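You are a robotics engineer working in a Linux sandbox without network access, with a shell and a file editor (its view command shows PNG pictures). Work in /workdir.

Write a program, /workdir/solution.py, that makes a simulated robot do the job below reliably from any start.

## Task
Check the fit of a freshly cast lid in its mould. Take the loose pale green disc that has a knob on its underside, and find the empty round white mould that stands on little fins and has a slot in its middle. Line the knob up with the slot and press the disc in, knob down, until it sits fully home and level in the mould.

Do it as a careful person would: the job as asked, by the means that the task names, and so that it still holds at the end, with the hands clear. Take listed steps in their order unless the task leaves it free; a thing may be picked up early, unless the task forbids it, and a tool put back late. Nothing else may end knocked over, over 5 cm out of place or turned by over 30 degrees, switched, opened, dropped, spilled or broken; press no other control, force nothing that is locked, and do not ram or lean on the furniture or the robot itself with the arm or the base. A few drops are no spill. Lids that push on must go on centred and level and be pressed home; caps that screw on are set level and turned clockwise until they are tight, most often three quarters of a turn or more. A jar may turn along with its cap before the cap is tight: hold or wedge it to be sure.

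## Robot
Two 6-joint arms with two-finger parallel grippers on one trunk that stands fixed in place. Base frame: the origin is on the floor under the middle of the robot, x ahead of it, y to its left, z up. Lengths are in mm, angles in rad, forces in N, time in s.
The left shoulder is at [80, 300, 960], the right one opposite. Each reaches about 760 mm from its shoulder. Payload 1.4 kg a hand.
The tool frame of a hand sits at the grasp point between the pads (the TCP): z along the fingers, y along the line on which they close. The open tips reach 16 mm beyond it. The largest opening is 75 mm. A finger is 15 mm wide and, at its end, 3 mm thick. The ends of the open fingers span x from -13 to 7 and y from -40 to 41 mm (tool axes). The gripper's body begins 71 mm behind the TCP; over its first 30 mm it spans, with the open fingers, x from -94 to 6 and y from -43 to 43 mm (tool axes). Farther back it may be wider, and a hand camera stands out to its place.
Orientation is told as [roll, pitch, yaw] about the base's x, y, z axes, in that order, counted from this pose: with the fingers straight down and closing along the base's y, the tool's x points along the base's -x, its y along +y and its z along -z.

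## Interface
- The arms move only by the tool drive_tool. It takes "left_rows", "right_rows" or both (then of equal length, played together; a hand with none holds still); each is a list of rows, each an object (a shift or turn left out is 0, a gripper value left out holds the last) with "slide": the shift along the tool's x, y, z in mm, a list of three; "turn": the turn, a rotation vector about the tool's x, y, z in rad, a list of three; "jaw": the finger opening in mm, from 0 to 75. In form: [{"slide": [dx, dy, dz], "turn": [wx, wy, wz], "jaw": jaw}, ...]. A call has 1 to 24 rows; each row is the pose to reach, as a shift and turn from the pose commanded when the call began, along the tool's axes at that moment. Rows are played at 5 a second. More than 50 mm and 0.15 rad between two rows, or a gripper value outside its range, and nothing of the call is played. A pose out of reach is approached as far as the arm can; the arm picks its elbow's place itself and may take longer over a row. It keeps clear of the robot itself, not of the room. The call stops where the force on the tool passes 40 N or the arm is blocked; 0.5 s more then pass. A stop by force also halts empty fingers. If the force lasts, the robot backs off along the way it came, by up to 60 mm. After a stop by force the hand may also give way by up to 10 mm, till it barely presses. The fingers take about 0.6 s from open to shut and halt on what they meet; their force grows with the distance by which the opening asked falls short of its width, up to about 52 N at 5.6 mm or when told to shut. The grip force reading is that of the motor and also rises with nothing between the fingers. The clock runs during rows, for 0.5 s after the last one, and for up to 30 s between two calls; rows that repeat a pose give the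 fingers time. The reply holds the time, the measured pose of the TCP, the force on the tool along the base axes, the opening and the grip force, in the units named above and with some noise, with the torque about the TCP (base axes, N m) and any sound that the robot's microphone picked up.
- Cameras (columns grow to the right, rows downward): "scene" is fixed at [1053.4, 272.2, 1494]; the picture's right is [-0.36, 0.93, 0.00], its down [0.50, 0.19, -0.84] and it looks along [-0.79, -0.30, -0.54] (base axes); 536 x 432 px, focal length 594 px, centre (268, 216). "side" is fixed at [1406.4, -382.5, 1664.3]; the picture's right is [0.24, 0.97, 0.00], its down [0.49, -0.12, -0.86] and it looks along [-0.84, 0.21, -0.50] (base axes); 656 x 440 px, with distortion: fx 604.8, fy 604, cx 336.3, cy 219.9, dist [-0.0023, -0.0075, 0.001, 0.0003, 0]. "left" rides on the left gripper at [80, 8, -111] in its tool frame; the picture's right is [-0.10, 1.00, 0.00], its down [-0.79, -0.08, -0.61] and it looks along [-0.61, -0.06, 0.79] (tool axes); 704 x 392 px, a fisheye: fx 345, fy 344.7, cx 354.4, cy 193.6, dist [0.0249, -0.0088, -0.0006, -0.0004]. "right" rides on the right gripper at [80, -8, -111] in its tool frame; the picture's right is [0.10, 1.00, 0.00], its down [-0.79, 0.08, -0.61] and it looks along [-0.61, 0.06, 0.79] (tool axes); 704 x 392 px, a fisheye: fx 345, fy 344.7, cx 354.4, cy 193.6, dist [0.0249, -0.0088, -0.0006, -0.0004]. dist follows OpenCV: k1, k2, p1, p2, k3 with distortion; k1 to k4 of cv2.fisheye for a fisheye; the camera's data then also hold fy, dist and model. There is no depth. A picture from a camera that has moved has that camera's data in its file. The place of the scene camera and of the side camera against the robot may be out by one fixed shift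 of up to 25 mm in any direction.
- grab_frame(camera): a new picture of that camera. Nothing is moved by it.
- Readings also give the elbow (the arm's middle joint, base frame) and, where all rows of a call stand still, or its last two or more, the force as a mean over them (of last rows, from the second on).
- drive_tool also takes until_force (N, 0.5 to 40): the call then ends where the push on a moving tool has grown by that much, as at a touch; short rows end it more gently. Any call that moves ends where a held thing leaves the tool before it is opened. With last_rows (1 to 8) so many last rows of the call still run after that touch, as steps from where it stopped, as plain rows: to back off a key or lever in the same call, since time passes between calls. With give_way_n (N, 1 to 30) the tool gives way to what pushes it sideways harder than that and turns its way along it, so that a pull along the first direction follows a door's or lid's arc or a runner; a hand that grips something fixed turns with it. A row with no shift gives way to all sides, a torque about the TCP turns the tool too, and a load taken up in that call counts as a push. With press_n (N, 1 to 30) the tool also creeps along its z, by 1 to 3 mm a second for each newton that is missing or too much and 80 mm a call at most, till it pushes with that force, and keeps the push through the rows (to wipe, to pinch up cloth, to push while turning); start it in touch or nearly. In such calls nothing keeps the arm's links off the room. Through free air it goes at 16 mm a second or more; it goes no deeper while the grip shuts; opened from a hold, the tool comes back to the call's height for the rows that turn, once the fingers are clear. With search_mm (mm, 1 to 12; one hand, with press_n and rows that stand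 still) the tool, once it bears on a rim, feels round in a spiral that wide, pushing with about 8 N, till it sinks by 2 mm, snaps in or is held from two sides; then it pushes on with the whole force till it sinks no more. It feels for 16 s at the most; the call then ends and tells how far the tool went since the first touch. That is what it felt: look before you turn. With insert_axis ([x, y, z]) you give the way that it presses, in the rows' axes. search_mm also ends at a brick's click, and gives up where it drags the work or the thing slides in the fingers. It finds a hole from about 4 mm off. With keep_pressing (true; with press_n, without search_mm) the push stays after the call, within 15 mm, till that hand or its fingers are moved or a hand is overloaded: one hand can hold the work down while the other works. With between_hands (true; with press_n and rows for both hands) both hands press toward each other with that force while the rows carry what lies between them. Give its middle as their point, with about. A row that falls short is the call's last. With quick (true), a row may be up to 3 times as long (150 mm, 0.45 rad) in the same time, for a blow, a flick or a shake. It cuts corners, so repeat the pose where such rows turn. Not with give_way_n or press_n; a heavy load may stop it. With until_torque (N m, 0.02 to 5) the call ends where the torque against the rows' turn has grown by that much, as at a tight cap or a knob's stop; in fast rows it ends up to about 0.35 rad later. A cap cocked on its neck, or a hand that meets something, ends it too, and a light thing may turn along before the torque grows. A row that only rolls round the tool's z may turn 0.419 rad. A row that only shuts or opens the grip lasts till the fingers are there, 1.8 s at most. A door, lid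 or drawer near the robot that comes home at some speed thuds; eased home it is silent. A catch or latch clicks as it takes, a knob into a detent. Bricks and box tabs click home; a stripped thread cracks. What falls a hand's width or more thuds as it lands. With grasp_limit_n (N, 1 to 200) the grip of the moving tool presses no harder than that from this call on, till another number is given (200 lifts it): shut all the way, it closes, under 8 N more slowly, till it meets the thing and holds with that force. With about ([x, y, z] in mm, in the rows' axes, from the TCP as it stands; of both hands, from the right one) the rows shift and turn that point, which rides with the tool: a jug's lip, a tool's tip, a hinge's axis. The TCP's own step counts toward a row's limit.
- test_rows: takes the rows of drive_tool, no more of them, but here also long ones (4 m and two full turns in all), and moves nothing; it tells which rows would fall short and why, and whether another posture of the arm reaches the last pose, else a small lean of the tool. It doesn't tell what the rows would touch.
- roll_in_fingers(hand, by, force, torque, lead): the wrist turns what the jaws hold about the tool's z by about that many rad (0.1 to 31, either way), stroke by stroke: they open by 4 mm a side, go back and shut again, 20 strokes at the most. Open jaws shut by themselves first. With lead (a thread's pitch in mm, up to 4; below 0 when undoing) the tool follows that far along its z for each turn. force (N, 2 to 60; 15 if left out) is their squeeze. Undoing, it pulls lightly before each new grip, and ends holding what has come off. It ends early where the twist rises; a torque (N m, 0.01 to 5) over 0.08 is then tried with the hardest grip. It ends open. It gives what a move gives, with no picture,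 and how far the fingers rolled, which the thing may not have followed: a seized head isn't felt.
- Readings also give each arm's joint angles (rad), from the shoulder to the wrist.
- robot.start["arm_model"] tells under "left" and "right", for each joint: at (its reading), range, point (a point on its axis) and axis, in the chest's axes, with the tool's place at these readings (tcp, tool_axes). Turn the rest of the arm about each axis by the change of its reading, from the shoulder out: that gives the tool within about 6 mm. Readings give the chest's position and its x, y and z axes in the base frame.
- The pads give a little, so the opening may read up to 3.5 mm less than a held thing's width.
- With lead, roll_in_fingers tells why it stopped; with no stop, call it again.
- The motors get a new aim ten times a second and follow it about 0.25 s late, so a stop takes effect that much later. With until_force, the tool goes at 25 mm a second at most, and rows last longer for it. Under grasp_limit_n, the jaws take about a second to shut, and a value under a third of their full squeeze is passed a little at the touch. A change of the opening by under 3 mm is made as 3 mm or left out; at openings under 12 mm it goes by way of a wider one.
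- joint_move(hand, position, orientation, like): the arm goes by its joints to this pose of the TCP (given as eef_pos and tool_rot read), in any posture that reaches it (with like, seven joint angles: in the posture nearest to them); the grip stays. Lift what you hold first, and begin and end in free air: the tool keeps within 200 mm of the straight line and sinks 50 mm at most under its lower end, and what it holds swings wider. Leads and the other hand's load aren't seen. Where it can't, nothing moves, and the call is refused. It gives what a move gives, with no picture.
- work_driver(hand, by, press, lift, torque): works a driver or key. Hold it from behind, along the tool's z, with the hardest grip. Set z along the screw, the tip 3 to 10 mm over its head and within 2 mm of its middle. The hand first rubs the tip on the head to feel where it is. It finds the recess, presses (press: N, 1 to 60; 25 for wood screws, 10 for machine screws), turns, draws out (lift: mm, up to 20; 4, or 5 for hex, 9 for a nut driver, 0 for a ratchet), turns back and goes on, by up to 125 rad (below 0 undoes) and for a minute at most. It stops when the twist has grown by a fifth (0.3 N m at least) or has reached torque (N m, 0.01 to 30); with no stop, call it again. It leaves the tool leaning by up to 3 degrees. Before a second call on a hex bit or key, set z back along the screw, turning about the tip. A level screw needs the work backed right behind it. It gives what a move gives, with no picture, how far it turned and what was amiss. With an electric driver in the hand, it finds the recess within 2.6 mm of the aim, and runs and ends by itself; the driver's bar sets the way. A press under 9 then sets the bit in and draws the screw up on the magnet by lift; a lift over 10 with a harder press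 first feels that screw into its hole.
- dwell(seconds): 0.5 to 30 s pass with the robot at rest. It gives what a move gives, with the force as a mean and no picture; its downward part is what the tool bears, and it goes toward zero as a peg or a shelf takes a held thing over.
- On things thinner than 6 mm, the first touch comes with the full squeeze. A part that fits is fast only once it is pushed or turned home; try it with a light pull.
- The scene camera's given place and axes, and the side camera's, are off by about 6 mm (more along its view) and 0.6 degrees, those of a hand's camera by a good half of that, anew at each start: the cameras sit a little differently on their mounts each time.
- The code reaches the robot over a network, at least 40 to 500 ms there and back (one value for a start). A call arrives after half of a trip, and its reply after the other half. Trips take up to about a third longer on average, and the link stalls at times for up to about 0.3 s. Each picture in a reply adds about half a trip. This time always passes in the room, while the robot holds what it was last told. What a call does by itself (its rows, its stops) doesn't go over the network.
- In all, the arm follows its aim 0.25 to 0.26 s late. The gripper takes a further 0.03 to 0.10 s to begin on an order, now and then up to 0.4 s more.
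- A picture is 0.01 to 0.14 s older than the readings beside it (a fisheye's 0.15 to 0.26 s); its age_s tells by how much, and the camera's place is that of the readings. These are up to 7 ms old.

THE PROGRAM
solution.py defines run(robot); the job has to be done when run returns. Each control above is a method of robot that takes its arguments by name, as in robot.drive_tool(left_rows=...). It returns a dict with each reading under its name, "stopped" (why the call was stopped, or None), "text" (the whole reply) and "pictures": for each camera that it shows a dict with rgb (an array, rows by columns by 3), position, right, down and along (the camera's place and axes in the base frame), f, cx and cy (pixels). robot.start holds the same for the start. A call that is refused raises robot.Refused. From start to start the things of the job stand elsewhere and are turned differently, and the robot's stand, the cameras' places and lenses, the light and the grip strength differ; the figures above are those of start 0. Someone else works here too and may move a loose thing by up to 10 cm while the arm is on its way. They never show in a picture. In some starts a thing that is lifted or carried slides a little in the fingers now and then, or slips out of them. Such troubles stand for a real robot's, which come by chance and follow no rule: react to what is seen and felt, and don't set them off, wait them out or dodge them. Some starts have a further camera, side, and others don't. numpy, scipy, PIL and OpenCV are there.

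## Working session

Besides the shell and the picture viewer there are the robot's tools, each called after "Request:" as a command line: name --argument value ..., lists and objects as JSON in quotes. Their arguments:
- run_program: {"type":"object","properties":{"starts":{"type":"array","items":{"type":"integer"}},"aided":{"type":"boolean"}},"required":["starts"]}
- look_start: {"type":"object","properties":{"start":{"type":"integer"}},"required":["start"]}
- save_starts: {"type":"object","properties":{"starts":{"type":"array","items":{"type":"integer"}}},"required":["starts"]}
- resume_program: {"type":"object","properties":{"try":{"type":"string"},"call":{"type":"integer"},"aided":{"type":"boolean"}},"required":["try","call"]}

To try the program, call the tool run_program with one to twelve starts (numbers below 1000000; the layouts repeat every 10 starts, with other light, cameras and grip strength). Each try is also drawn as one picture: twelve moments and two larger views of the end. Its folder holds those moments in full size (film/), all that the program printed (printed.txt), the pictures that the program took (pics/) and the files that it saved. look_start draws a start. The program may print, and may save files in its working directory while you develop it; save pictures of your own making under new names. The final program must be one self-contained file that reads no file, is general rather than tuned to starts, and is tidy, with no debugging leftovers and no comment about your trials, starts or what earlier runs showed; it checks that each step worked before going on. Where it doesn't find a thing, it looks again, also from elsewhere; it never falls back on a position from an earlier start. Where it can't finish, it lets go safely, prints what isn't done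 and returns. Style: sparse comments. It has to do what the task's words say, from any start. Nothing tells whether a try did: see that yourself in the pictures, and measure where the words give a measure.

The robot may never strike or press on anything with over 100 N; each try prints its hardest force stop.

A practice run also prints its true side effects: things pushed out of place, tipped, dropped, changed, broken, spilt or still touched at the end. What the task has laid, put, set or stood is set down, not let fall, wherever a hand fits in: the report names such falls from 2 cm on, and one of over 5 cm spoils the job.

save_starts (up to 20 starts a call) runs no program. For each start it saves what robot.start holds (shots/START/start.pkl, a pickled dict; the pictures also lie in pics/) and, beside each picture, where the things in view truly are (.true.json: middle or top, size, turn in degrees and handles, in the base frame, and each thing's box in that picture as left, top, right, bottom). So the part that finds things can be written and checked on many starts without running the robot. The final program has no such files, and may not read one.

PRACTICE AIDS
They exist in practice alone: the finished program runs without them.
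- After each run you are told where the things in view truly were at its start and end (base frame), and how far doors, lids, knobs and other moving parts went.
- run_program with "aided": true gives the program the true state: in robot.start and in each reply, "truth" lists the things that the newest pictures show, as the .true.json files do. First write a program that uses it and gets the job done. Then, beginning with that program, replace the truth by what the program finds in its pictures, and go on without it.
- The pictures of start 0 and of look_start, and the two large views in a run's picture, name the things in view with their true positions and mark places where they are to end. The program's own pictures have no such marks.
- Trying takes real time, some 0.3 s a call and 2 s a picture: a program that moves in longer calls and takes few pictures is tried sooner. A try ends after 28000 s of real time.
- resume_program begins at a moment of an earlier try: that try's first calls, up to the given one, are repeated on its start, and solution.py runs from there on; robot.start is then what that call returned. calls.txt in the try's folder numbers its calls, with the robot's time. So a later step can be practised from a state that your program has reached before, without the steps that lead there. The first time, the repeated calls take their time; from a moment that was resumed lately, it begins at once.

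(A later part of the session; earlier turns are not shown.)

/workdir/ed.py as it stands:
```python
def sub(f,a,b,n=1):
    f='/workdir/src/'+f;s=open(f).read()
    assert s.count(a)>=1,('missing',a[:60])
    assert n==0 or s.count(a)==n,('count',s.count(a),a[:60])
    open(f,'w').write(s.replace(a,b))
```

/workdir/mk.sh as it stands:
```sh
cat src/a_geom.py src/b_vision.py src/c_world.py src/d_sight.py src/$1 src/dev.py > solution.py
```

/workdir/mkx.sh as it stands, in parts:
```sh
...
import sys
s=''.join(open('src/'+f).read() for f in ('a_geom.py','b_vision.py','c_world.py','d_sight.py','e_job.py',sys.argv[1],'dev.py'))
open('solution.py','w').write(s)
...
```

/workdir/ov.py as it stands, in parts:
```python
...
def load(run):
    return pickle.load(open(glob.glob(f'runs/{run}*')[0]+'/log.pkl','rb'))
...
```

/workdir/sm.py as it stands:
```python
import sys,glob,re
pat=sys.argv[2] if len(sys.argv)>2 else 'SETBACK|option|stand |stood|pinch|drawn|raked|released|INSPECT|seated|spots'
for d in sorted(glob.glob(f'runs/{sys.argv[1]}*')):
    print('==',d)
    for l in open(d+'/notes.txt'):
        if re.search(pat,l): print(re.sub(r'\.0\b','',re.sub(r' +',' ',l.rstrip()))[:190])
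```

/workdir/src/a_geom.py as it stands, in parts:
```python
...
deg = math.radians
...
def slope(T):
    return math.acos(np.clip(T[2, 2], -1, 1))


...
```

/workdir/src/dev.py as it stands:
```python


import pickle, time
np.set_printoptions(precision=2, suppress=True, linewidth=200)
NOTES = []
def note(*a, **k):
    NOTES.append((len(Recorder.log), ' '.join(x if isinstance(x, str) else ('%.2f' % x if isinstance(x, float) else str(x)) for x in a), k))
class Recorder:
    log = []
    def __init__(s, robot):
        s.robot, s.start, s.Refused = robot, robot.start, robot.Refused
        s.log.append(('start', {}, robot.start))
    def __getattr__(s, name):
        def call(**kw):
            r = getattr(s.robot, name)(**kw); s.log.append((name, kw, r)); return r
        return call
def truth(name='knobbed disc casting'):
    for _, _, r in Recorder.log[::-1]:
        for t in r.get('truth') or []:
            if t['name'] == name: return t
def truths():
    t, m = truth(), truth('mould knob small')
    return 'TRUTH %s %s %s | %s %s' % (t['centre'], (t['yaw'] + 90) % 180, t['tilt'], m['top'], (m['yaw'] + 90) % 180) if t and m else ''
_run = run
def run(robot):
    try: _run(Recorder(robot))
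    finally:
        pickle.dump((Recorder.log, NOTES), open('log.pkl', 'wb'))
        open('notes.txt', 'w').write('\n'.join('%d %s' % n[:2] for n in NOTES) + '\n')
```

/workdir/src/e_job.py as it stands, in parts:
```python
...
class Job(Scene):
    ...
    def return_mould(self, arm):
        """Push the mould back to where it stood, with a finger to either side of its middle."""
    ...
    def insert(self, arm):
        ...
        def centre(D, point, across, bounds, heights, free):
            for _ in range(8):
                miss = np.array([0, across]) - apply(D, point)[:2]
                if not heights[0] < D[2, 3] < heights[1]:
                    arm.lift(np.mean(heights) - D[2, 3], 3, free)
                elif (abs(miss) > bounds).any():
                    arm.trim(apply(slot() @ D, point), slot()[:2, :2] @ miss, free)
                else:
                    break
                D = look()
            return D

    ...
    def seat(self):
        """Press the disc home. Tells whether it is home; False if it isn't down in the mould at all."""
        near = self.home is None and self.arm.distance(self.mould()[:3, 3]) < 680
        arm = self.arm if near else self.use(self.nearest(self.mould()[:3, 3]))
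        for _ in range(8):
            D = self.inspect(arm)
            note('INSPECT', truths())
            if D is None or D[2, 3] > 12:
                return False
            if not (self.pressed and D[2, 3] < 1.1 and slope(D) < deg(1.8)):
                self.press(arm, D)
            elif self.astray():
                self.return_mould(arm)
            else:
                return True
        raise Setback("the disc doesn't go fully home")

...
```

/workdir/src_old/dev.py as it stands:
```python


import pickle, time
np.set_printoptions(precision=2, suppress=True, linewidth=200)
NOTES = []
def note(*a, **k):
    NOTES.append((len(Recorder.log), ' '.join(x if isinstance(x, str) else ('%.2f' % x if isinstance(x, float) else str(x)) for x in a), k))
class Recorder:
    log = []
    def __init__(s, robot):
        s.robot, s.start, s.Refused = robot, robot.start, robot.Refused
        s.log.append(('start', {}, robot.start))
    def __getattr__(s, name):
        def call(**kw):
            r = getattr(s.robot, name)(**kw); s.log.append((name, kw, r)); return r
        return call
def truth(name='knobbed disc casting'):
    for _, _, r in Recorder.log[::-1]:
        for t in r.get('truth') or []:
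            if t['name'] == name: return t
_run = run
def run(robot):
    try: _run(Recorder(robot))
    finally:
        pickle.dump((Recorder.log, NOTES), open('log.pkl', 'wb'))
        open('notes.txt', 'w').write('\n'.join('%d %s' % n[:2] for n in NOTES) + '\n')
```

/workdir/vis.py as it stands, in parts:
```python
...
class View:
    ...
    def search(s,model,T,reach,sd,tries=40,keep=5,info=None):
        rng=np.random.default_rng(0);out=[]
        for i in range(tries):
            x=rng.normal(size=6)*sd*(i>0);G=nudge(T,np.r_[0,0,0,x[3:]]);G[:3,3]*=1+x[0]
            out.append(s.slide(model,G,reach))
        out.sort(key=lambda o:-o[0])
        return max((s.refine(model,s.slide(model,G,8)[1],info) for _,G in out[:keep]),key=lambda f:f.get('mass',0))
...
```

Request:
run_program --starts '[9,5,19,13]' --aided true

```text
start 9: the program ran to its end; ended at 326 s after 134 calls; force stops 0; side effects: none; picture: runs/013_start9/film.png
truly, at the start (base frame, mm): knobbed disc casting middle [553.0, -107.0, 913.0], turned 77.0 degrees; mould knob small top [728.0, 65.0, 930.0], turned 82.0 degrees; finishing drawer middle [703.0, -390.0, 775.0], slid to 0.0 (shut 0.0, open 360.0); mould drawer middle [703.0, 190.0, 775.0], slid to 0.0 (shut 0.0, open 360.0); ink pad middle [799.0, 305.0, 907.0], turned -90.0 degrees; small finned lid mould middle [728.0, 65.0, 917.0], turned 82.0 degrees; thank-you card middle [805.0, 175.0, 900.0], turned -96.0 degrees
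truly, at the end (base frame, mm): knobbed disc casting middle [725.0, 65.0, 922.0], turned 79.0 degrees; mould knob small top [726.0, 64.0, 930.0], turned 79.0 degrees
truly, parts that move: finishing drawer slides from 0 (shut) to 360 (open) mm: 0 at the start, 0 to 0 on the way, 0 at the end; mould drawer slides from 0 (shut) to 360 (open) mm: 0 at the start, 0 to 0 on the way, 0 at the end; ink pad lid turns from 0 (shut) to 180 (open) degrees: 180 at the start, 180 to 180 on the way, 180 at the end; small stand spiral plate turns from -25 (shut) to 40 (open) degrees: 0 at the start, 0 to 0 on the way, 0 at the end
The disc sits home and level in the mould.

start 5: the program ran to its end; ended at 256 s after 101 calls; force stops 0; side effects: none; picture: runs/013_start5/film.png
truly, at the start (base frame, mm): knobbed disc casting middle [559.0, -280.0, 913.0], turned 172.0 degrees; mould knob small top [582.0, 148.0, 930.0], turned -22.0 degrees; small finned lid mould middle [582.0, 148.0, 917.0], turned -22.0 degrees; finishing drawer middle [603.0, -340.0, 775.0], slid to 0.0 (shut 0.0, open 360.0); mould drawer middle [603.0, 240.0, 775.0], slid to 0.0 (shut 0.0, open 360.0); ink pad middle [699.0, 355.0, 907.0], turned -90.0 degrees; thank-you card middle [705.0, 225.0, 900.0], turned -96.0 degrees
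truly, at the end (base frame, mm): knobbed disc casting middle [582.0, 148.0, 922.0], turned 158.0 degrees; mould knob small top [582.0, 148.0, 930.0], turned -22.0 degrees; small finned lid mould middle [582.0, 148.0, 917.0], turned -22.0 degrees; finishing drawer middle [603.0, -340.0, 775.0], slid to 0.0 (shut 0.0, open 360.0); mould drawer middle [603.0, 240.0, 775.0], slid to 0.0 (shut 0.0, open 360.0)
truly, parts that move: finishing drawer slides from 0 (shut) to 360 (open) mm: 0 at the start, 0 to 0 on the way, 0 at the end; mould drawer slides from 0 (shut) to 360 (open) mm: 0 at the start, 0 to 0 on the way, 0 at the end; ink pad lid turns from 0 (shut) to 180 (open) degrees: 180 at the start, 180 to 180 on the way, 180 at the end; fourth pin of the small stand slides from -10 (shut) to 15 (open) mm: 0 at the start, 0 to 0 on the way, 0 at the end; first pin of the small stand slides from -10 (shut) to 15 (open) mm: 0 at the start, 0 to 0 on the way, 0 at the end; vibrator switch turns from 0 (shut) to 50 (open) degrees: -0 at the start, -0 to -0 on the way, -0 at the end; vibrating plate slides from -2 (shut) to 5 (open) mm: 0 at the start, 0 to 0 on the way, 0 at the end; vibration dial turns from 0 (shut) to 120 (open) degrees: 0 at the start, 0 to 0 on the way, 0 at the end
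The disc sits home and level in the mould.

start 19: the program ran to its end; ended at 336 s after 132 calls; force stops 0; side effects: none; picture: runs/013_start19/film.png
truly, at the start (base frame, mm): knobbed disc casting middle [553.0, -107.0, 913.0], turned 77.0 degrees; mould knob small top [728.0, 65.0, 930.0], turned 82.0 degrees; finishing drawer middle [703.0, -390.0, 775.0], slid to 0.0 (shut 0.0, open 360.0); mould drawer middle [703.0, 190.0, 775.0], slid to 0.0 (shut 0.0, open 360.0); ink pad middle [799.0, 305.0, 907.0], turned -90.0 degrees; small finned lid mould middle [728.0, 65.0, 917.0], turned 82.0 degrees; thank-you card middle [805.0, 175.0, 900.0], turned -96.0 degrees
truly, at the end (base frame, mm): knobbed disc casting middle [724.0, 69.0, 922.0], turned 87.0 degrees; mould knob small top [725.0, 69.0, 930.0], turned 85.0 degrees
truly, parts that move: finishing drawer slides from 0 (shut) to 360 (open) mm: 0 at the start, 0 to 0 on the way, 0 at the end; mould drawer slides from 0 (shut) to 360 (open) mm: 0 at the start, 0 to 0 on the way, 0 at the end; ink pad lid turns from 0 (shut) to 180 (open) degrees: 180 at the start, 180 to 180 on the way, 180 at the end; small candle wick turns from -85 (shut) to 68 (open) degrees: 0 at the start, 0 to 0 on the way, 0 at the end; large candle wick turns from -85 (shut) to 68 (open) degrees: 0 at the start, 0 to 0 on the way, 0 at the end; small stand spiral plate turns from -25 (shut) to 40 (open) degrees: 0 at the start, 0 to 0 on the way, 0 at the end; fourth pin of the small stand slides from -10 (shut) to 15 (open) mm: 0 at the start, 0 to 0 on the way, 0 at the end
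Setback: a pose is out of the left arm's reach
The disc sits home and level in the mould.

start 13: the program ran to its end; ended at 243 s after 105 calls; force stops 0; side effects: none; picture: runs/013_start13/film.png
truly, at the start (base frame, mm): knobbed disc casting middle [561.0, -104.0, 913.0], turned -34.0 degrees; mould knob small top [677.0, 41.0, 930.0], turned -175.0 degrees; finishing drawer middle [703.0, -390.0, 775.0], slid to 0.0 (shut 0.0, open 360.0); mould drawer middle [703.0, 190.0, 775.0], slid to 0.0 (shut 0.0, open 360.0); small finned lid mould middle [677.0, 41.0, 917.0], turned -175.0 degrees; ink pad middle [799.0, 305.0, 907.0], turned -90.0 degrees; thank-you card middle [805.0, 175.0, 900.0], turned -96.0 degrees
truly, at the end (base frame, mm): knobbed disc casting middle [669.0, 45.0, 922.0], turned 2.0 degrees; mould knob small top [670.0, 45.0, 930.0], turned -177.0 degrees
truly, parts that move: finishing drawer slides from 0 (shut) to 360 (open) mm: 0 at the start, 0 to 0 on the way, 0 at the end; mould drawer slides from 0 (shut) to 360 (open) mm: 0 at the start, 0 to 0 on the way, 0 at the end; ink pad lid turns from 0 (shut) to 180 (open) degrees: 180 at the start, 180 to 180 on the way, 180 at the end; small stand spiral plate turns from -25 (shut) to 40 (open) degrees: 0 at the start, 0 to 0 on the way, 0 at the end; small candle wick turns from -85 (shut) to 68 (open) degrees: 0 at the start, 0 to 0 on the way, 0 at the end; large candle wick turns from -85 (shut) to 68 (open) degrees: 0 at the start, 0 to 0 on the way, 0 at the end
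The disc sits home and level in the mould.
```

```bash
cd /workdir; python sm.py 013 'SETBACK|stood|pinch|drawn|raked|released|seated|returned' | cut -c1-150 | head -70
```

```text
== runs/013_start13
30 pinching 12 [ 16.39 -3.37 -36.15]
32 pinching 4 [ 1.04 0.54 -12.54]
34 pinching 0 [ 0.31 0.65 -6.24]
36 pinching 0 [ 0.22 -0.16 -0.72]
38 pinch 11.10 [-0. -1.14 -0.29 -0.06 -0. -0.03] TRUTH [561, -104, 913] 56 0 | [675, 42, 931] 91
39 drawn TRUTH [561, -104, 913] 56 0 | [632, 61, 931] 94
87 released TRUTH [632, 60, 922] 92 0 | [632, 61, 930] 94
89 seated 0.65 0.66 [-0.09 0.04 0.21] 0.13 32.88
91 seated 0.60 0.66 [-0.07 0.04 0.23] 0.32 -3.59
97 seated 0.65 0.66 [-0.1 0.05 0.17] 0.14 32.07
102 returned TRUTH [669, 45, 922] 92 0 | [670, 45, 930] 93
104 seated 0.62 0.66 [-0.49 0.26 0.08] 1.03 19.81
== runs/013_start19
30 pinching 12 [ 19.12 -1.22 -27.15]
32 pinching 4 [ 0.78 1.63 -14.19]
34 pinching 0 [ 0.66 -0.68 -4.02]
36 pinching 0 [-0.16 -1.19 -2.27]
38 pinching 0 [-0.32 -1.04 -0.04]
40 pinch 10.80 [ 0.45 -1.99 0.18 -0.14 -0. -0.07] TRUTH [553, -107, 913] 167 0 | [723, 67, 931] 164
41 drawn TRUTH [553, -107, 913] 167 0 | [638, 100, 931] 172
103 released TRUTH [637, 100, 922] 173 0 | [638, 100, 930] 172
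105 seated 0.61 0.66 [-0.03 -0.13 0.11] 0.51 20.82
107 seated 0.58 0.65 [-0.02 -0.08 0.29] 0.53 17.05
113 seated 0.61 0.66 [-0.04 -0.21 0.01] 0.69 22.77
120 returned TRUTH [724, 69, 922] 177 0 | [725, 69, 930] 175
122 seated 0.41 0.64 [-0.05 -0.19 1.14] 1.75 148.81
122 SETBACK a pose is out of the left arm's reach TRUTH [724, 69, 922] 177 0 | [725, 69, 930] 175
131 seated 0.40 0.64 [-0.05 -0.21 0.91] 1.38 149.66
== runs/013_start5
47 stood TRUTH [497, 9, 913] 89 0 | [582, 148, 930] 68
91 released TRUTH [582, 148, 922] 68 0 | [582, 148, 930] 68
93 seated 0.76 0.66 [-0.13 -0.01 0.24] 0.15 8.24
95 seated 0.76 0.69 [-0.25 -0.01 0.18] 0.55 -9.54
101 seated 0.76 0.66 [-0.14 -0.02 0.2 ] 0.21 31.98
== runs/013_start9
32 pinching 12 [ 19.82 -2.14 -24.5 ]
34 pinching 4 [ 1.3 2.44 -16.62]
36 pinching 0 [-0.17 -0.23 -9.73]
38 pinching 0 [-0.72 0.04 -3.83]
40 pinching 0 [ 0.46 -0.85 0.31]
42 pinch 11.00 [ 0.08 -1.9 0.23 -0.13 0.01 -0.06] TRUTH [553, -107, 913] 167 0 | [723, 66, 930] 164
44 drawn TRUTH [553, -107, 913] 167 0 | [628, 101, 930] 171
114 released TRUTH [628, 101, 922] 171 0 | [629, 101, 930] 171
116 seated 0.61 0.66 [-0.04 -0.2 0.14] 0.41 10.36
118 seated 0.54 0.66 [-0.01 -0.05 0.17] 0.60 10.73
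124 seated 0.55 0.67 [-0.09 -0.42 0.19] 1.00 17.23
131 returned TRUTH [725, 65, 922] 169 0 | [726, 64, 930] 169
133 seated 0.45 0.63 [0.01 0.06 0.28] 0.09 76.98
```

```bash
cd /workdir && python - <<'E'
from ed import sub
f='e_job.py'
sub(f,'''        for _ in range(8):
            D = self.inspect''','''        slack = 1
        for _ in range(8):
            D = self.inspect''')
sub(f,"D[2, 3] < 1.1 and slope(D) < deg(1.8)","D[2, 3] < 1.1 * slack and slope(D) < deg(1.8) * slack")
sub(f,'''                self.return_mould(arm)
''','''                self.return_mould(arm)
                slack = 2
''')
E
sh mk.sh e_job.py
```

```text
(no output)
```

Request:
run_program --starts '[20,21,22,24,26,27,28,10,8,1]' --aided true

```text
start 20: the program ran to its end; ended at 145 s after 82 calls; force stops 0; side effects: none; picture: runs/014_start20/film.png
truly, at the start (base frame, mm): knobbed disc casting middle [475.0, -160.0, 913.0], turned 179.0 degrees; mould knob small top [546.0, 5.0, 930.0], turned 124.0 degrees; ink pad middle [649.0, 305.0, 907.0], turned -90.0 degrees; mould drawer middle [553.0, 190.0, 775.0], slid to 0.0 (shut 0.0, open 360.0); thank-you card middle [655.0, 175.0, 900.0], turned -96.0 degrees; small finned lid mould middle [546.0, 5.0, 917.0], turned 124.0 degrees; gift box lid middle [675.0, 460.0, 910.0], turned -87.0 degrees; finishing drawer middle [553.0, -390.0, 775.0], slid to 0.0 (shut 0.0, open 360.0); ink pad lid middle [722.0, 305.0, 903.0], turned to 180.0 degrees (shut 0.0, open 180.0)
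truly, at the end (base frame, mm): knobbed disc casting middle [547.0, 6.0, 922.0], turned 123.0 degrees; mould knob small top [546.0, 5.0, 930.0], turned 124.0 degrees; mould drawer middle [553.0, 190.0, 775.0], slid to 0.0 (shut 0.0, open 360.0); ink pad middle [649.0, 305.0, 907.0], turned -90.0 degrees; finishing drawer middle [553.0, -390.0, 775.0], slid to 0.0 (shut 0.0, open 360.0); small finned lid mould middle [546.0, 5.0, 917.0], turned 124.0 degrees; thank-you card middle [655.0, 175.0, 900.0], turned -96.0 degrees
truly, parts that move: mould drawer slides from 0 (shut) to 360 (open) mm: 0 at the start, 0 to 0 on the way, 0 at the end; finishing drawer slides from 0 (shut) to 360 (open) mm: 0 at the start, 0 to 0 on the way, 0 at the end; ink pad lid turns from 0 (shut) to 180 (open) degrees: 180 at the start, 180 to 180 on the way, 180 at the end; large candle wick turns from -85 (shut) to 68 (open) degrees: 0 at the start, 0 to 0 on the way, 0 at the end; first pin of the small stand slides from -10 (shut) to 15 (open) mm: 0 at the start, 0 to 0 on the way, 0 at the end
The disc sits home and level in the mould.

start 21: the program ran to its end; ended at 151 s after 84 calls; force stops 0; side effects: none; picture: runs/014_start21/film.png
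truly, at the start (base frame, mm): knobbed disc casting middle [636.0, -148.0, 913.0], turned -138.0 degrees; mould knob small top [552.0, 138.0, 930.0], turned 171.0 degrees; small finned lid mould middle [552.0, 138.0, 917.0], turned 171.0 degrees; mould drawer middle [553.0, 290.0, 775.0], slid to 0.0 (shut 0.0, open 360.0); thank-you card middle [655.0, 275.0, 900.0], turned -96.0 degrees; ink pad middle [649.0, 405.0, 907.0], turned -90.0 degrees; vibrator switch middle [625.0, -570.0, 929.0], turned to -0.0 degrees (shut 0.0, open 50.0); vibration dial middle [627.0, -622.0, 934.0], turned to 0.0 degrees (shut 0.0, open 120.0); finishing drawer middle [553.0, -290.0, 775.0], slid to 0.0 (shut 0.0, open 360.0); ink pad lid middle [722.0, 405.0, 903.0], turned to 180.0 degrees (shut 0.0, open 180.0)
truly, at the end (base frame, mm): knobbed disc casting middle [553.0, 138.0, 922.0], turned 171.0 degrees; mould knob small top [552.0, 138.0, 930.0], turned 171.0 degrees; small finned lid mould middle [552.0, 138.0, 917.0], turned 171.0 degrees; mould drawer middle [553.0, 290.0, 775.0], slid to 0.0 (shut 0.0, open 360.0); finishing drawer middle [553.0, -290.0, 775.0], slid to 0.0 (shut 0.0, open 360.0); thank-you card middle [655.0, 275.0, 900.0], turned -96.0 degrees; ink pad middle [649.0, 405.0, 907.0], turned -90.0 degrees
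truly, parts that move: mould drawer slides from 0 (shut) to 360 (open) mm: 0 at the start, 0 to 0 on the way, 0 at the end; vibrator switch turns from 0 (shut) to 50 (open) degrees: -0 at the start, -0 to -0 on the way, -0 at the end; vibration dial turns from 0 (shut) to 120 (open) degrees: 0 at the start, 0 to 0 on the way, 0 at the end; finishing drawer slides from 0 (shut) to 360 (open) mm: 0 at the start, 0 to 0 on the way, 0 at the end; ink pad lid turns from 0 (shut) to 180 (open) degrees: 180 at the start, 180 to 180 on the way, 180 at the end; vibrating plate slides from -2 (shut) to 5 (open) mm: 0 at the start, 0 to 0 on the way, 0 at the end; small candle wick turns from -85 (shut) to 68 (open) degrees: 0 at the start, 0 to 0 on the way, 0 at the end
The disc sits home and level in the mould.

start 22: the program ran to its end; ended at 194 s after 97 calls; force stops 0; side effects: none; picture: runs/014_start22/film.png
truly, at the start (base frame, mm): knobbed disc casting middle [587.0, -129.0, 913.0], turned -143.0 degrees; mould knob small top [583.0, 43.0, 930.0], turned -64.0 degrees; vibrator switch middle [625.0, -570.0, 929.0], turned to -0.0 degrees (shut 0.0, open 50.0); ink pad middle [649.0, 405.0, 907.0], turned -90.0 degrees; vibration dial middle [627.0, -622.0, 934.0], turned to 0.0 degrees (shut 0.0, open 120.0); mould drawer middle [553.0, 290.0, 775.0], slid to 0.0 (shut 0.0, open 360.0)
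truly, at the end (base frame, mm): knobbed disc casting middle [583.0, 43.0, 922.0], turned -65.0 degrees; mould knob small top [583.0, 43.0, 930.0], turned -64.0 degrees; mould drawer middle [553.0, 290.0, 775.0], slid to 0.0 (shut 0.0, open 360.0); finishing drawer middle [553.0, -290.0, 775.0], slid to 0.0 (shut 0.0, open 360.0); thank-you card middle [655.0, 275.0, 900.0], turned -96.0 degrees; ink pad middle [649.0, 405.0, 907.0], turned -90.0 degrees; small finned lid mould middle [583.0, 43.0, 917.0], turned -64.0 degrees
truly, parts that move: vibrator switch turns from 0 (shut) to 50 (open) degrees: -0 at the start, -0 to -0 on the way, -0 at the end; vibration dial turns from 0 (shut) to 120 (open) degrees: 0 at the start, 0 to 0 on the way, 0 at the end; mould drawer slides from 0 (shut) to 360 (open) mm: 0 at the start, 0 to 0 on the way, 0 at the end; finishing drawer slides from 0 (shut) to 360 (open) mm: 0 at the start, 0 to 0 on the way, 0 at the end; ink pad lid turns from 0 (shut) to 180 (open) degrees: 180 at the start, 180 to 180 on the way, 180 at the end; vibrating plate slides from -2 (shut) to 5 (open) mm: 0 at the start, 0 to 0 on the way, 0 at the end; large candle wick turns from -85 (shut) to 68 (open) degrees: 0 at the start, 0 to 0 on the way, 0 at the end
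The disc sits home and level in the mould.

start 24: the program ran to its end; ended at 158 s after 74 calls; force stops 0; side effects: none; picture: runs/014_start24/film.png
truly, at the start (base frame, mm): knobbed disc casting middle [544.0, -61.0, 913.0], turned -62.0 degrees; mould knob small top [593.0, 141.0, 930.0], turned -90.0 degrees; small finned lid mould middle [593.0, 141.0, 917.0], turned -90.0 degrees; mould drawer middle [553.0, 290.0, 775.0], slid to 0.0 (shut 0.0, open 360.0); thank-you card middle [655.0, 275.0, 900.0], turned -96.0 degrees; ink pad middle [649.0, 405.0, 907.0], turned -90.0 degrees; vibrator switch middle [625.0, -570.0, 929.0], turned to -0.0 degrees (shut 0.0, open 50.0); vibration dial middle [627.0, -622.0, 934.0], turned to 0.0 degrees (shut 0.0, open 120.0); finishing drawer middle [553.0, -290.0, 775.0], slid to 0.0 (shut 0.0, open 360.0); ink pad lid middle [722.0, 405.0, 903.0], turned to 180.0 degrees (shut 0.0, open 180.0)
truly, at the end (base frame, mm): knobbed disc casting middle [592.0, 141.0, 922.0], turned -90.0 degrees; mould knob small top [593.0, 141.0, 930.0], turned -90.0 degrees; finishing drawer middle [553.0, -290.0, 775.0], slid to 0.0 (shut 0.0, open 360.0); small finned lid mould middle [593.0, 141.0, 917.0], turned -90.0 degrees; mould drawer middle [553.0, 290.0, 775.0], slid to 0.0 (shut 0.0, open 360.0); thank-you card middle [655.0, 275.0, 900.0], turned -96.0 degrees; ink pad middle [649.0, 405.0, 907.0], turned -90.0 degrees
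truly, parts that move: mould drawer slides from 0 (shut) to 360 (open) mm: 0 at the start, 0 to 0 on the way, 0 at the end; vibrator switch turns from 0 (shut) to 50 (open) degrees: -0 at the start, -0 to -0 on the way, -0 at the end; vibration dial turns from 0 (shut) to 120 (open) degrees: 0 at the start, 0 to 0 on the way, 0 at the end; finishing drawer slides from 0 (shut) to 360 (open) mm: 0 at the start, 0 to 0 on the way, 0 at the end; ink pad lid turns from 0 (shut) to 180 (open) degrees: 180 at the start, 180 to 180 on the way, 180 at the end; small candle wick turns from -85 (shut) to 68 (open) degrees: 0 at the start, 0 to 0 on the way, 0 at the end; fourth pin of the small stand slides from -10 (shut) to 15 (open) mm: 0 at the start, 0 to 0 on the way, 0 at the end
The disc sits home and level in the mould.

start 26: the program ran to its end; ended at 401 s after 170 calls; force stops 0; side effects: none; picture: runs/014_start26/film.png
truly, at the start (base frame, mm): knobbed disc casting middle [498.0, -103.0, 913.0], turned -79.0 degrees; mould knob small top [598.0, 243.0, 930.0], turned -132.0 degrees; small finned lid mould middle [598.0, 243.0, 917.0], turned -132.0 degrees; mould drawer middle [603.0, 390.0, 775.0], slid to 0.0 (shut 0.0, open 360.0); finishing drawer middle [603.0, -190.0, 775.0], slid to 0.0 (shut 0.0, open 360.0); thank-you card middle [705.0, 375.0, 900.0], turned -96.0 degrees; vibrator switch middle [675.0, -470.0, 929.0], turned to -0.0 degrees (shut 0.0, open 50.0); vibration dial middle [677.0, -522.0, 934.0], turned to 0.0 degrees (shut 0.0, open 120.0); ink pad middle [699.0, 505.0, 907.0], turned -90.0 degrees
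truly, at the end (base frame, mm): knobbed disc casting middle [598.0, 243.0, 922.0], turned -133.0 degrees; mould knob small top [598.0, 243.0, 930.0], turned -132.0 degrees; small finned lid mould middle [598.0, 243.0, 917.0], turned -132.0 degrees; finishing drawer middle [603.0, -190.0, 775.0], slid to 0.0 (shut 0.0, open 360.0); mould drawer middle [603.0, 390.0, 775.0], slid to 0.0 (shut 0.0, open 360.0); vibrator switch middle [675.0, -470.0, 929.0], turned to -0.0 degrees (shut 0.0, open 50.0)
truly, parts that move: mould drawer slides from 0 (shut) to 360 (open) mm: 0 at the start, 0 to 0 on the way, 0 at the end; finishing drawer slides from 0 (shut) to 360 (open) mm: 0 at the start, 0 to 0 on the way, 0 at the end; vibrator switch turns from 0 (shut) to 50 (open) degrees: -0 at the start, -0 to -0 on the way, -0 at the end; vibration dial turns from 0 (shut) to 120 (open) degrees: 0 at the start, 0 to 0 on the way, 0 at the end; ink pad lid turns from 0 (shut) to 180 (open) degrees: 180 at the start, 180 to 180 on the way, 180 at the end; first pin of the small stand slides from -10 (shut) to 15 (open) mm: 0 at the start, 0 to 0 on the way, 0 at the end; vibrating plate slides from -2 (shut) to 5 (open) mm: 0 at the start, 0 to 0 on the way, 0 at the end; small candle wick turns from -85 (shut) to 68 (open) degrees: 0 at the start, 0 to 0 on the way, 0 at the end
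Setback: the left arm was stopped: stopped in row 9 (left hand): the held thing left the tool; the commanded pose is now the measured one
The disc sits home and level in the mould.

start 27: the program ran to its end; ended at 271 s after 107 calls; force stops 0; side effects: none; picture: runs/014_start27/film.png
truly, at the start (base frame, mm): knobbed disc casting middle [604.0, -153.0, 913.0], turned -155.0 degrees; mould knob small top [604.0, 35.0, 930.0], turned 145.0 degrees; finishing drawer middle [603.0, -340.0, 775.0], slid to 0.0 (shut 0.0, open 360.0); mould drawer middle [603.0, 240.0, 775.0], slid to 0.0 (shut 0.0, open 360.0); ink pad middle [699.0, 355.0, 907.0], turned -90.0 degrees; small finned lid mould middle [604.0, 35.0, 917.0], turned 145.0 degrees; thank-you card middle [705.0, 225.0, 900.0], turned -96.0 degrees
truly, at the end (base frame, mm): knobbed disc casting middle [604.0, 35.0, 922.0], turned -35.0 degrees; mould knob small top [604.0, 35.0, 930.0], turned 145.0 degrees; finishing drawer middle [603.0, -340.0, 775.0], slid to 0.0 (shut 0.0, open 360.0); mould drawer middle [603.0, 240.0, 775.0], slid to 0.0 (shut 0.0, open 360.0); small finned lid mould middle [604.0, 35.0, 917.0], turned 145.0 degrees
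truly, parts that move: finishing drawer slides from 0 (shut) to 360 (open) mm: 0 at the start, 0 to 0 on the way, 0 at the end; mould drawer slides from 0 (shut) to 360 (open) mm: 0 at the start, 0 to 0 on the way, 0 at the end; ink pad lid turns from 0 (shut) to 180 (open) degrees: 180 at the start, 180 to 180 on the way, 180 at the end; fourth pin of the small stand slides from -10 (shut) to 15 (open) mm: 0 at the start, 0 to 0 on the way, 0 at the end; small candle wick turns from -85 (shut) to 68 (open) degrees: 0 at the start, 0 to 0 on the way, 0 at the end; large candle wick turns from -85 (shut) to 68 (open) degrees: 0 at the start, 0 to 0 on the way, 0 at the end
The disc sits home and level in the mould.

start 28: the program ran to its end; ended at 123 s after 60 calls; force stops 0; side effects: none; picture: runs/014_start28/film.png
truly, at the start (base frame, mm): knobbed disc casting middle [481.0, -140.0, 913.0], turned 106.0 degrees; mould knob small top [444.0, 51.0, 930.0], turned 73.0 degrees; small finned lid mould middle [444.0, 51.0, 917.0], turned 73.0 degrees; mould drawer middle [553.0, 240.0, 775.0], slid to 0.0 (shut 0.0, open 360.0); ink pad middle [649.0, 355.0, 907.0], turned -90.0 degrees; thank-you card middle [655.0, 225.0, 900.0], turned -96.0 degrees; ink pad lid middle [722.0, 355.0, 903.0], turned to 180.0 degrees (shut 0.0, open 180.0); finishing drawer middle [553.0, -340.0, 775.0], slid to 0.0 (shut 0.0, open 360.0); gift box lid middle [675.0, 510.0, 910.0], turned -87.0 degrees; vibrator switch middle [625.0, -620.0, 929.0], turned to -0.0 degrees (shut 0.0, open 50.0)
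truly, at the end (base frame, mm): knobbed disc casting middle [444.0, 51.0, 922.0], turned 73.0 degrees; mould knob small top [444.0, 51.0, 930.0], turned 73.0 degrees; small finned lid mould middle [444.0, 51.0, 917.0], turned 73.0 degrees; mould drawer middle [553.0, 240.0, 775.0], slid to 0.0 (shut 0.0, open 360.0); finishing drawer middle [553.0, -340.0, 775.0], slid to 0.0 (shut 0.0, open 360.0); ink pad middle [649.0, 355.0, 907.0], turned -90.0 degrees; thank-you card middle [655.0, 225.0, 900.0], turned -96.0 degrees
truly, parts that move: mould drawer slides from 0 (shut) to 360 (open) mm: 0 at the start, 0 to 0 on the way, 0 at the end; ink pad lid turns from 0 (shut) to 180 (open) degrees: 180 at the start, 180 to 180 on the way, 180 at the end; finishing drawer slides from 0 (shut) to 360 (open) mm: 0 at the start, 0 to 0 on the way, 0 at the end; vibrator switch turns from 0 (shut) to 50 (open) degrees: -0 at the start, -0 to -0 on the way, -0 at the end
The disc sits home and level in the mould.

start 10: the program ran to its end; ended at 137 s after 68 calls; force stops 0; side effects: none; picture: runs/014_start10/film.png
truly, at the start (base frame, mm): knobbed disc casting middle [475.0, -160.0, 913.0], turned 179.0 degrees; mould knob small top [546.0, 5.0, 930.0], turned 124.0 degrees; ink pad middle [649.0, 305.0, 907.0], turned -90.0 degrees; mould drawer middle [553.0, 190.0, 775.0], slid to 0.0 (shut 0.0, open 360.0); thank-you card middle [655.0, 175.0, 900.0], turned -96.0 degrees; small finned lid mould middle [546.0, 5.0, 917.0], turned 124.0 degrees; gift box lid middle [675.0, 460.0, 910.0], turned -87.0 degrees; finishing drawer middle [553.0, -390.0, 775.0], slid to 0.0 (shut 0.0, open 360.0); ink pad lid middle [722.0, 305.0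, 903.0], turned to 180.0 degrees (shut 0.0, open 180.0)
truly, at the end (base frame, mm): knobbed disc casting middle [547.0, 5.0, 922.0], turned 124.0 degrees; mould knob small top [546.0, 5.0, 930.0], turned 124.0 degrees; mould drawer middle [553.0, 190.0, 775.0], slid to 0.0 (shut 0.0, open 360.0); ink pad middle [649.0, 305.0, 907.0], turned -90.0 degrees; finishing drawer middle [553.0, -390.0, 775.0], slid to 0.0 (shut 0.0, open 360.0); small finned lid mould middle [546.0, 5.0, 917.0], turned 124.0 degrees; thank-you card middle [655.0, 175.0, 900.0], turned -96.0 degrees
truly, parts that move: mould drawer slides from 0 (shut) to 360 (open) mm: 0 at the start, 0 to 0 on the way, 0 at the end; finishing drawer slides from 0 (shut) to 360 (open) mm: 0 at the start, 0 to 0 on the way, 0 at the end; ink pad lid turns from 0 (shut) to 180 (open) degrees: 180 at the start, 180 to 180 on the way, 180 at the end; large candle wick turns from -85 (shut) to 68 (open) degrees: 0 at the start, 0 to 0 on the way, 0 at the end; first pin of the small stand slides from -10 (shut) to 15 (open) mm: 0 at the start, 0 to 0 on the way, 0 at the end
The disc sits home and level in the mould.

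start 8: the program ran to its end; ended at 152 s after 90 calls; force stops 0; side effects: none; picture: runs/014_start8/film.png
truly, at the start (base frame, mm): knobbed disc casting middle [481.0, -140.0, 913.0], turned 106.0 degrees; mould knob small top [444.0, 51.0, 930.0], turned 73.0 degrees; small finned lid mould middle [444.0, 51.0, 917.0], turned 73.0 degrees; mould drawer middle [553.0, 240.0, 775.0], slid to 0.0 (shut 0.0, open 360.0); ink pad middle [649.0, 355.0, 907.0], turned -90.0 degrees; thank-you card middle [655.0, 225.0, 900.0], turned -96.0 degrees; ink pad lid middle [722.0, 355.0, 903.0], turned to 180.0 degrees (shut 0.0, open 180.0); finishing drawer middle [553.0, -340.0, 775.0], slid to 0.0 (shut 0.0, open 360.0); gift box lid middle [675.0, 510.0, 910.0], turned -87.0 degrees; vibrator switch middle [625.0, -620.0, 929.0], turned to -0.0 degrees (shut 0.0, open 50.0)
truly, at the end (base frame, mm): knobbed disc casting middle [443.0, 51.0, 922.0], turned 71.0 degrees; mould knob small top [444.0, 50.0, 930.0], turned 73.0 degrees; small finned lid mould middle [444.0, 50.0, 917.0], turned 73.0 degrees; mould drawer middle [553.0, 240.0, 775.0], slid to 0.0 (shut 0.0, open 360.0); finishing drawer middle [553.0, -340.0, 775.0], slid to 0.0 (shut 0.0, open 360.0); ink pad middle [649.0, 355.0, 907.0], turned -90.0 degrees; thank-you card middle [655.0, 225.0, 900.0], turned -96.0 degrees
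truly, parts that move: mould drawer slides from 0 (shut) to 360 (open) mm: 0 at the start, 0 to 0 on the way, 0 at the end; ink pad lid turns from 0 (shut) to 180 (open) degrees: 180 at the start, 180 to 180 on the way, 180 at the end; finishing drawer slides from 0 (shut) to 360 (open) mm: 0 at the start, 0 to 0 on the way, 0 at the end; vibrator switch turns from 0 (shut) to 50 (open) degrees: -0 at the start, -0 to -0 on the way, -0 at the end
The disc sits home and level in the mould.

start 1: the program ran to its end; ended at 158 s after 68 calls; force stops 0; side effects: none; picture: runs/014_start1/film.png
truly, at the start (base frame, mm): knobbed disc casting middle [636.0, -148.0, 913.0], turned -138.0 degrees; mould knob small top [552.0, 138.0, 930.0], turned 171.0 degrees; small finned lid mould middle [552.0, 138.0, 917.0], turned 171.0 degrees; mould drawer middle [553.0, 290.0, 775.0], slid to 0.0 (shut 0.0, open 360.0); thank-you card middle [655.0, 275.0, 900.0], turned -96.0 degrees; ink pad middle [649.0, 405.0, 907.0], turned -90.0 degrees; vibrator switch middle [625.0, -570.0, 929.0], turned to -0.0 degrees (shut 0.0, open 50.0); vibration dial middle [627.0, -622.0, 934.0], turned to 0.0 degrees (shut 0.0, open 120.0); finishing drawer middle [553.0, -290.0, 775.0], slid to 0.0 (shut 0.0, open 360.0); ink pad lid middle [722.0, 405.0, 903.0], turned to 180.0 degrees (shut 0.0, open 180.0)
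truly, at the end (base frame, mm): knobbed disc casting middle [552.0, 138.0, 922.0], turned 169.0 degrees; mould knob small top [552.0, 138.0, 930.0], turned 171.0 degrees; small finned lid mould middle [552.0, 138.0, 917.0], turned 171.0 degrees; mould drawer middle [553.0, 290.0, 775.0], slid to 0.0 (shut 0.0, open 360.0); finishing drawer middle [553.0, -290.0, 775.0], slid to 0.0 (shut 0.0, open 360.0); thank-you card middle [655.0, 275.0, 900.0], turned -96.0 degrees; ink pad middle [649.0, 405.0, 907.0], turned -90.0 degrees
truly, parts that move: mould drawer slides from 0 (shut) to 360 (open) mm: 0 at the start, 0 to 0 on the way, 0 at the end; vibrator switch turns from 0 (shut) to 50 (open) degrees: -0 at the start, -0 to -0 on the way, -0 at the end; vibration dial turns from 0 (shut) to 120 (open) degrees: 0 at the start, 0 to 0 on the way, 0 at the end; finishing drawer slides from 0 (shut) to 360 (open) mm: 0 at the start, 0 to 0 on the way, 0 at the end; ink pad lid turns from 0 (shut) to 180 (open) degrees: 180 at the start, 180 to 180 on the way, 180 at the end; small candle wick turns from -85 (shut) to 68 (open) degrees: 0 at the start, 0 to 0 on the way, 0 at the end; large candle wick turns from -85 (shut) to 68 (open) degrees: 0 at the start, 0 to 0 on the way, 0 at the end; vibrating plate slides from -2 (shut) to 5 (open) mm: 0 at the start, 0 to 0 on the way, 0 at the end
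The disc sits home and level in the mould.
```

```bash
cd /workdir; cat > ev.py <<'E'
import sys,glob,pickle,numpy as np,re
for d in sorted(glob.glob(f'runs/{sys.argv[1]}*')):
    L,N=pickle.load(open(d+'/log.pkl','rb'))
    out=[];prev=None
    for i,(n,k,r) in enumerate(L):
        jaw=[r.get(s+'_gripper_width') for s in('left','right')]
        if jaw[0] is not None: held=any(63<j<72 for j in jaw)
        for t in r.get('truth') or []:
            if t['name']=='knobbed disc casting':
                c=np.array(t['centre'])
                if prev is not None and not held and not pheld and (np.linalg.norm(c-prev)>12 or abs(t['tilt']-pt)>8): out.append('%d:MOVED%d/t%d'%(i,np.linalg.norm(c-prev),t['tilt']))
                prev,pheld,pt=c,held,t['tilt']
    tags=[]
    for i,s,_ in N:
        w=s.split()[0]
        if w in('stood','released','raked','drawn','returned','rubbed'): tags.append('%d:%s'%(i,w[:4])+('(%s)'%re.search(r'(\d+)\.0\] \S+ (\d+)',s).expand(r'\1,\2') if w in('released','stood') and 'TRUTH' in s else ''))
        if w=='SETBACK': tags.append('%d:SB[%s]'%(i,s[8:].split('TRUTH')[0].strip()[-32:]))
    rel=sum(s.startswith('REL') for _,s,_ in N); slid=sum(s.startswith('held 1') or s.startswith('held 2.5') for _,s,_ in N)
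    print(d[5:],len(L),'rel',rel,'slid',slid,'side' if 'side' in L[0][2]['pictures'] else '-',' '.join(sorted(out+tags,key=lambda s:int(s.split(':')[0]))))
E
python ev.py 014; python ev.py 013; awk '$1>36 && $1<125' runs/014_start26/notes.txt | grep -v -e moved -e mould_model -e spin -e plate_model| sed 's/  */ /g;s/\.0\b//g' | cut -c1-150 | head -50
```

```text
014_start1 69 rel 5 slid 0 side 17:MOVED82/t34 57:rele(922,0) 63:rubb
014_start10 69 rel 10 slid 0 side 57:rele(922,0) 63:rubb
014_start20 83 rel 16 slid 0 side 71:rele(924,4) 77:rubb
014_start21 85 rel 17 slid 1 side 73:rele(922,0) 79:rubb
014_start22 98 rel 9 slid 3 side 16:MOVED99/t34 49:stoo(913,0) 86:rele(922,0) 92:rubb
014_start24 75 rel 8 slid 2 side 63:rele(922,0) 69:rubb
014_start26 171 rel 6 slid 6 side 46:SB[ded pose is now the measured one] 81:MOVED13/t34 82:stoo(913,34) 112:stoo(913,0) 159:rele(922,0) 165:rubb
014_start27 108 rel 13 slid 5 side 16:MOVED61/t34 50:stoo(913,0) 96:rele(922,0) 102:rubb
014_start28 61 rel 6 slid 0 side 49:rele(922,0) 55:rubb
014_start8 91 rel 21 slid 0 side 79:rele(922,0) 85:rubb
013_start13 106 rel 5 slid 0 side 39:draw 87:rele(922,0) 93:rubb 100:MOVED40/t1 102:retu
013_start19 133 rel 6 slid 2 side 41:draw 103:rele(922,0) 109:rubb 117:MOVED91/t0 120:retu 122:SB[e is out of the left arm's reach]
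013_start5 102 rel 8 slid 1 side 14:MOVED101/t34 47:stoo(913,0) 91:rele(922,0) 97:rubb
013_start9 135 rel 6 slid 1 side 44:draw 114:rele(922,0) 120:rubb 128:MOVED103/t0 131:retu
37 approach 20 [ -1.34 0.39 -55.63 0.2 0.02 -0.47] TRUTH [498, -103, 913] 11 0 | [598, 243, 930] 138
39 approach 0 [ -0.87 -1.36 -21.41 0.25 -0.2 -0.21] TRUTH [498, -103, 913] 11 0 | [598, 243, 930] 138
41 approach 0 [-1.48 -0.65 -0.16 -0.01 -0.5 -0.51] TRUTH [498, -103, 913] 11 0 | [598, 243, 930] 138
44 held 0.30 0.68 1.00 [ 0.97 -0.78 -0.11 -0.04 0. -0.09]
46 SETBACK the left arm was stopped: stopped in row 9 (left hand): the held thing left the tool; the commanded pose is now the measured one TRUTH [525
53 patch [519.73 -27.98 924.35] score 0.63 tilt 34.17 z 925.63 ring 0.04 True
58 option left 26.42 here 8.15 direct -100.54 stand 24.50 [115. 26.]
58 option right 33.14 here 15.00 direct -88.38 stand 22.74 [250. 58.]
61 approach 20 [ -1.78 -1.1 -57.25 0.27 -0.65 -0.22] TRUTH [525, -21, 912] 170 34 | [598, 243, 930] 138
63 approach 0 [ 5.07 0.05 -16.41 0. 0.6 -0.16] TRUTH [525, -21, 912] 170 34 | [598, 243, 930] 138
65 approach 0 [ 1.65 1.79 4.3 -0.29 0.28 0.12] TRUTH [525, -21, 912] 170 34 | [598, 243, 930] 138
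67 approach 0 [ 2. 1.58 3.31 -0.29 0.31 -0.06] TRUTH [525, -21, 912] 170 34 | [598, 243, 930] 138
69 approach None [ 1.68 1.15 1.9 -0.19 0.29 0.23] TRUTH [525, -21, 912] 170 34 | [598, 243, 930] 138
72 held 0.30 0.48 1.00 [ 0.94 -1.36 0.63 -0.75 0.19 0.18]
72 held 1 0.47 1.00 [ 0.9 -1.4 0.67 -0.52 0.22 2.04]
72 stand 22.63 [493.64 -40. 926.59] 75.00
76 held 0.30 0.41 1.00 [ 0.03 0.51 0.53 -0.59 -0.41 -0.08]
76 held 1 0.42 1.00 [ 0.11 0.5 0.53 -0.61 -0.43 -1.6 ]
76 held 2.50 0.43 1.00 [ 0.14 0.32 0.55 -0.64 -0.45 -6.05]
78 held 0.30 0.46 1.00 [-0.01 -0.05 0.12 -0.22 0.04 -0.04]
78 held 1 0.47 1.00 [-0.02 -0.11 0.11 -0.23 0.07 -0.31]
80 held 0.30 0.46 1.00 [-0.09 -0.38 0.01 -0.04 0.1 0.01]
80 held 1 0.46 1.00 [-0.11 -0.48 -0.01 -0.05 0.12 0.02]
82 stood TRUTH [493, -48, 913] 81 34 | [598, 243, 930] 138
85 patch [482.76 -63.79 926.59] score 0.50 tilt 34.27 z 923.82 ring 0.03 True
90 option left 27.77 here 12.04 direct -1 stand 22.74 [190. 58.]
90 option right 36.50 here 15.00 direct -1 stand 24.50 [190. 42.]
93 approach 20 [ -0.41 -2.78 -55.43 0.12 0.29 0.14] TRUTH [493, -48, 913] 81 34 | [598, 243, 930] 138
95 approach 0 [ 0.25 -1.95 -17.37 0.29 -0.01 0.27] TRUTH [493, -48, 913] 81 34 | [598, 243, 930] 138
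97 approach 0 [-1.65 -2.2 3.21 0.36 -0.22 -0.13] TRUTH [493, -48, 913] 81 34 | [598, 243, 930] 138
99 approach 0 [-1.51 -1.38 2.84 0.45 -0.19 -0.02] TRUTH [492, -48, 913] 80 34 | [598, 243, 930] 138
101 approach None [-0.86 -2.72 2.89 0.6 -0.1 -0.12] TRUTH [493, -48, 913] 79 34 | [598, 243, 930] 138
104 held 0.30 0.59 1.00 [-1.05 2.58 0.74 -0.28 0.56 -0.14]
104 stand 27.64 [493.64 -80. 926.28] 115.00
106 held 0.30 0.49 1.00 [ 0.41 0.18 0.18 0.07 -0.51 -0.09]
106 held 1 0.50 1.00 [ 0.46 0.2 0.2 0.09 -0.52 -0.22]
108 held 0.30 0.56 1.00 [-0.1 -0.01 -0.06 0.02 0.03 -0.14]
110 held 0.30 0.54 1.00 [-0.02 0.04 0.04 0.01 0.07 -0.06]
112 stood TRUTH [494, -75, 913] 117 0 | [598, 243, 930] 138
115 patch [351.74 -8.47 926.28] score 0.14 tilt 40.14 z 938.40 ring 0.02 False
115 patch [485.54 -84.56 926.28] score 0.55 tilt 0.33 z 925.97 ring 0.12 True
```

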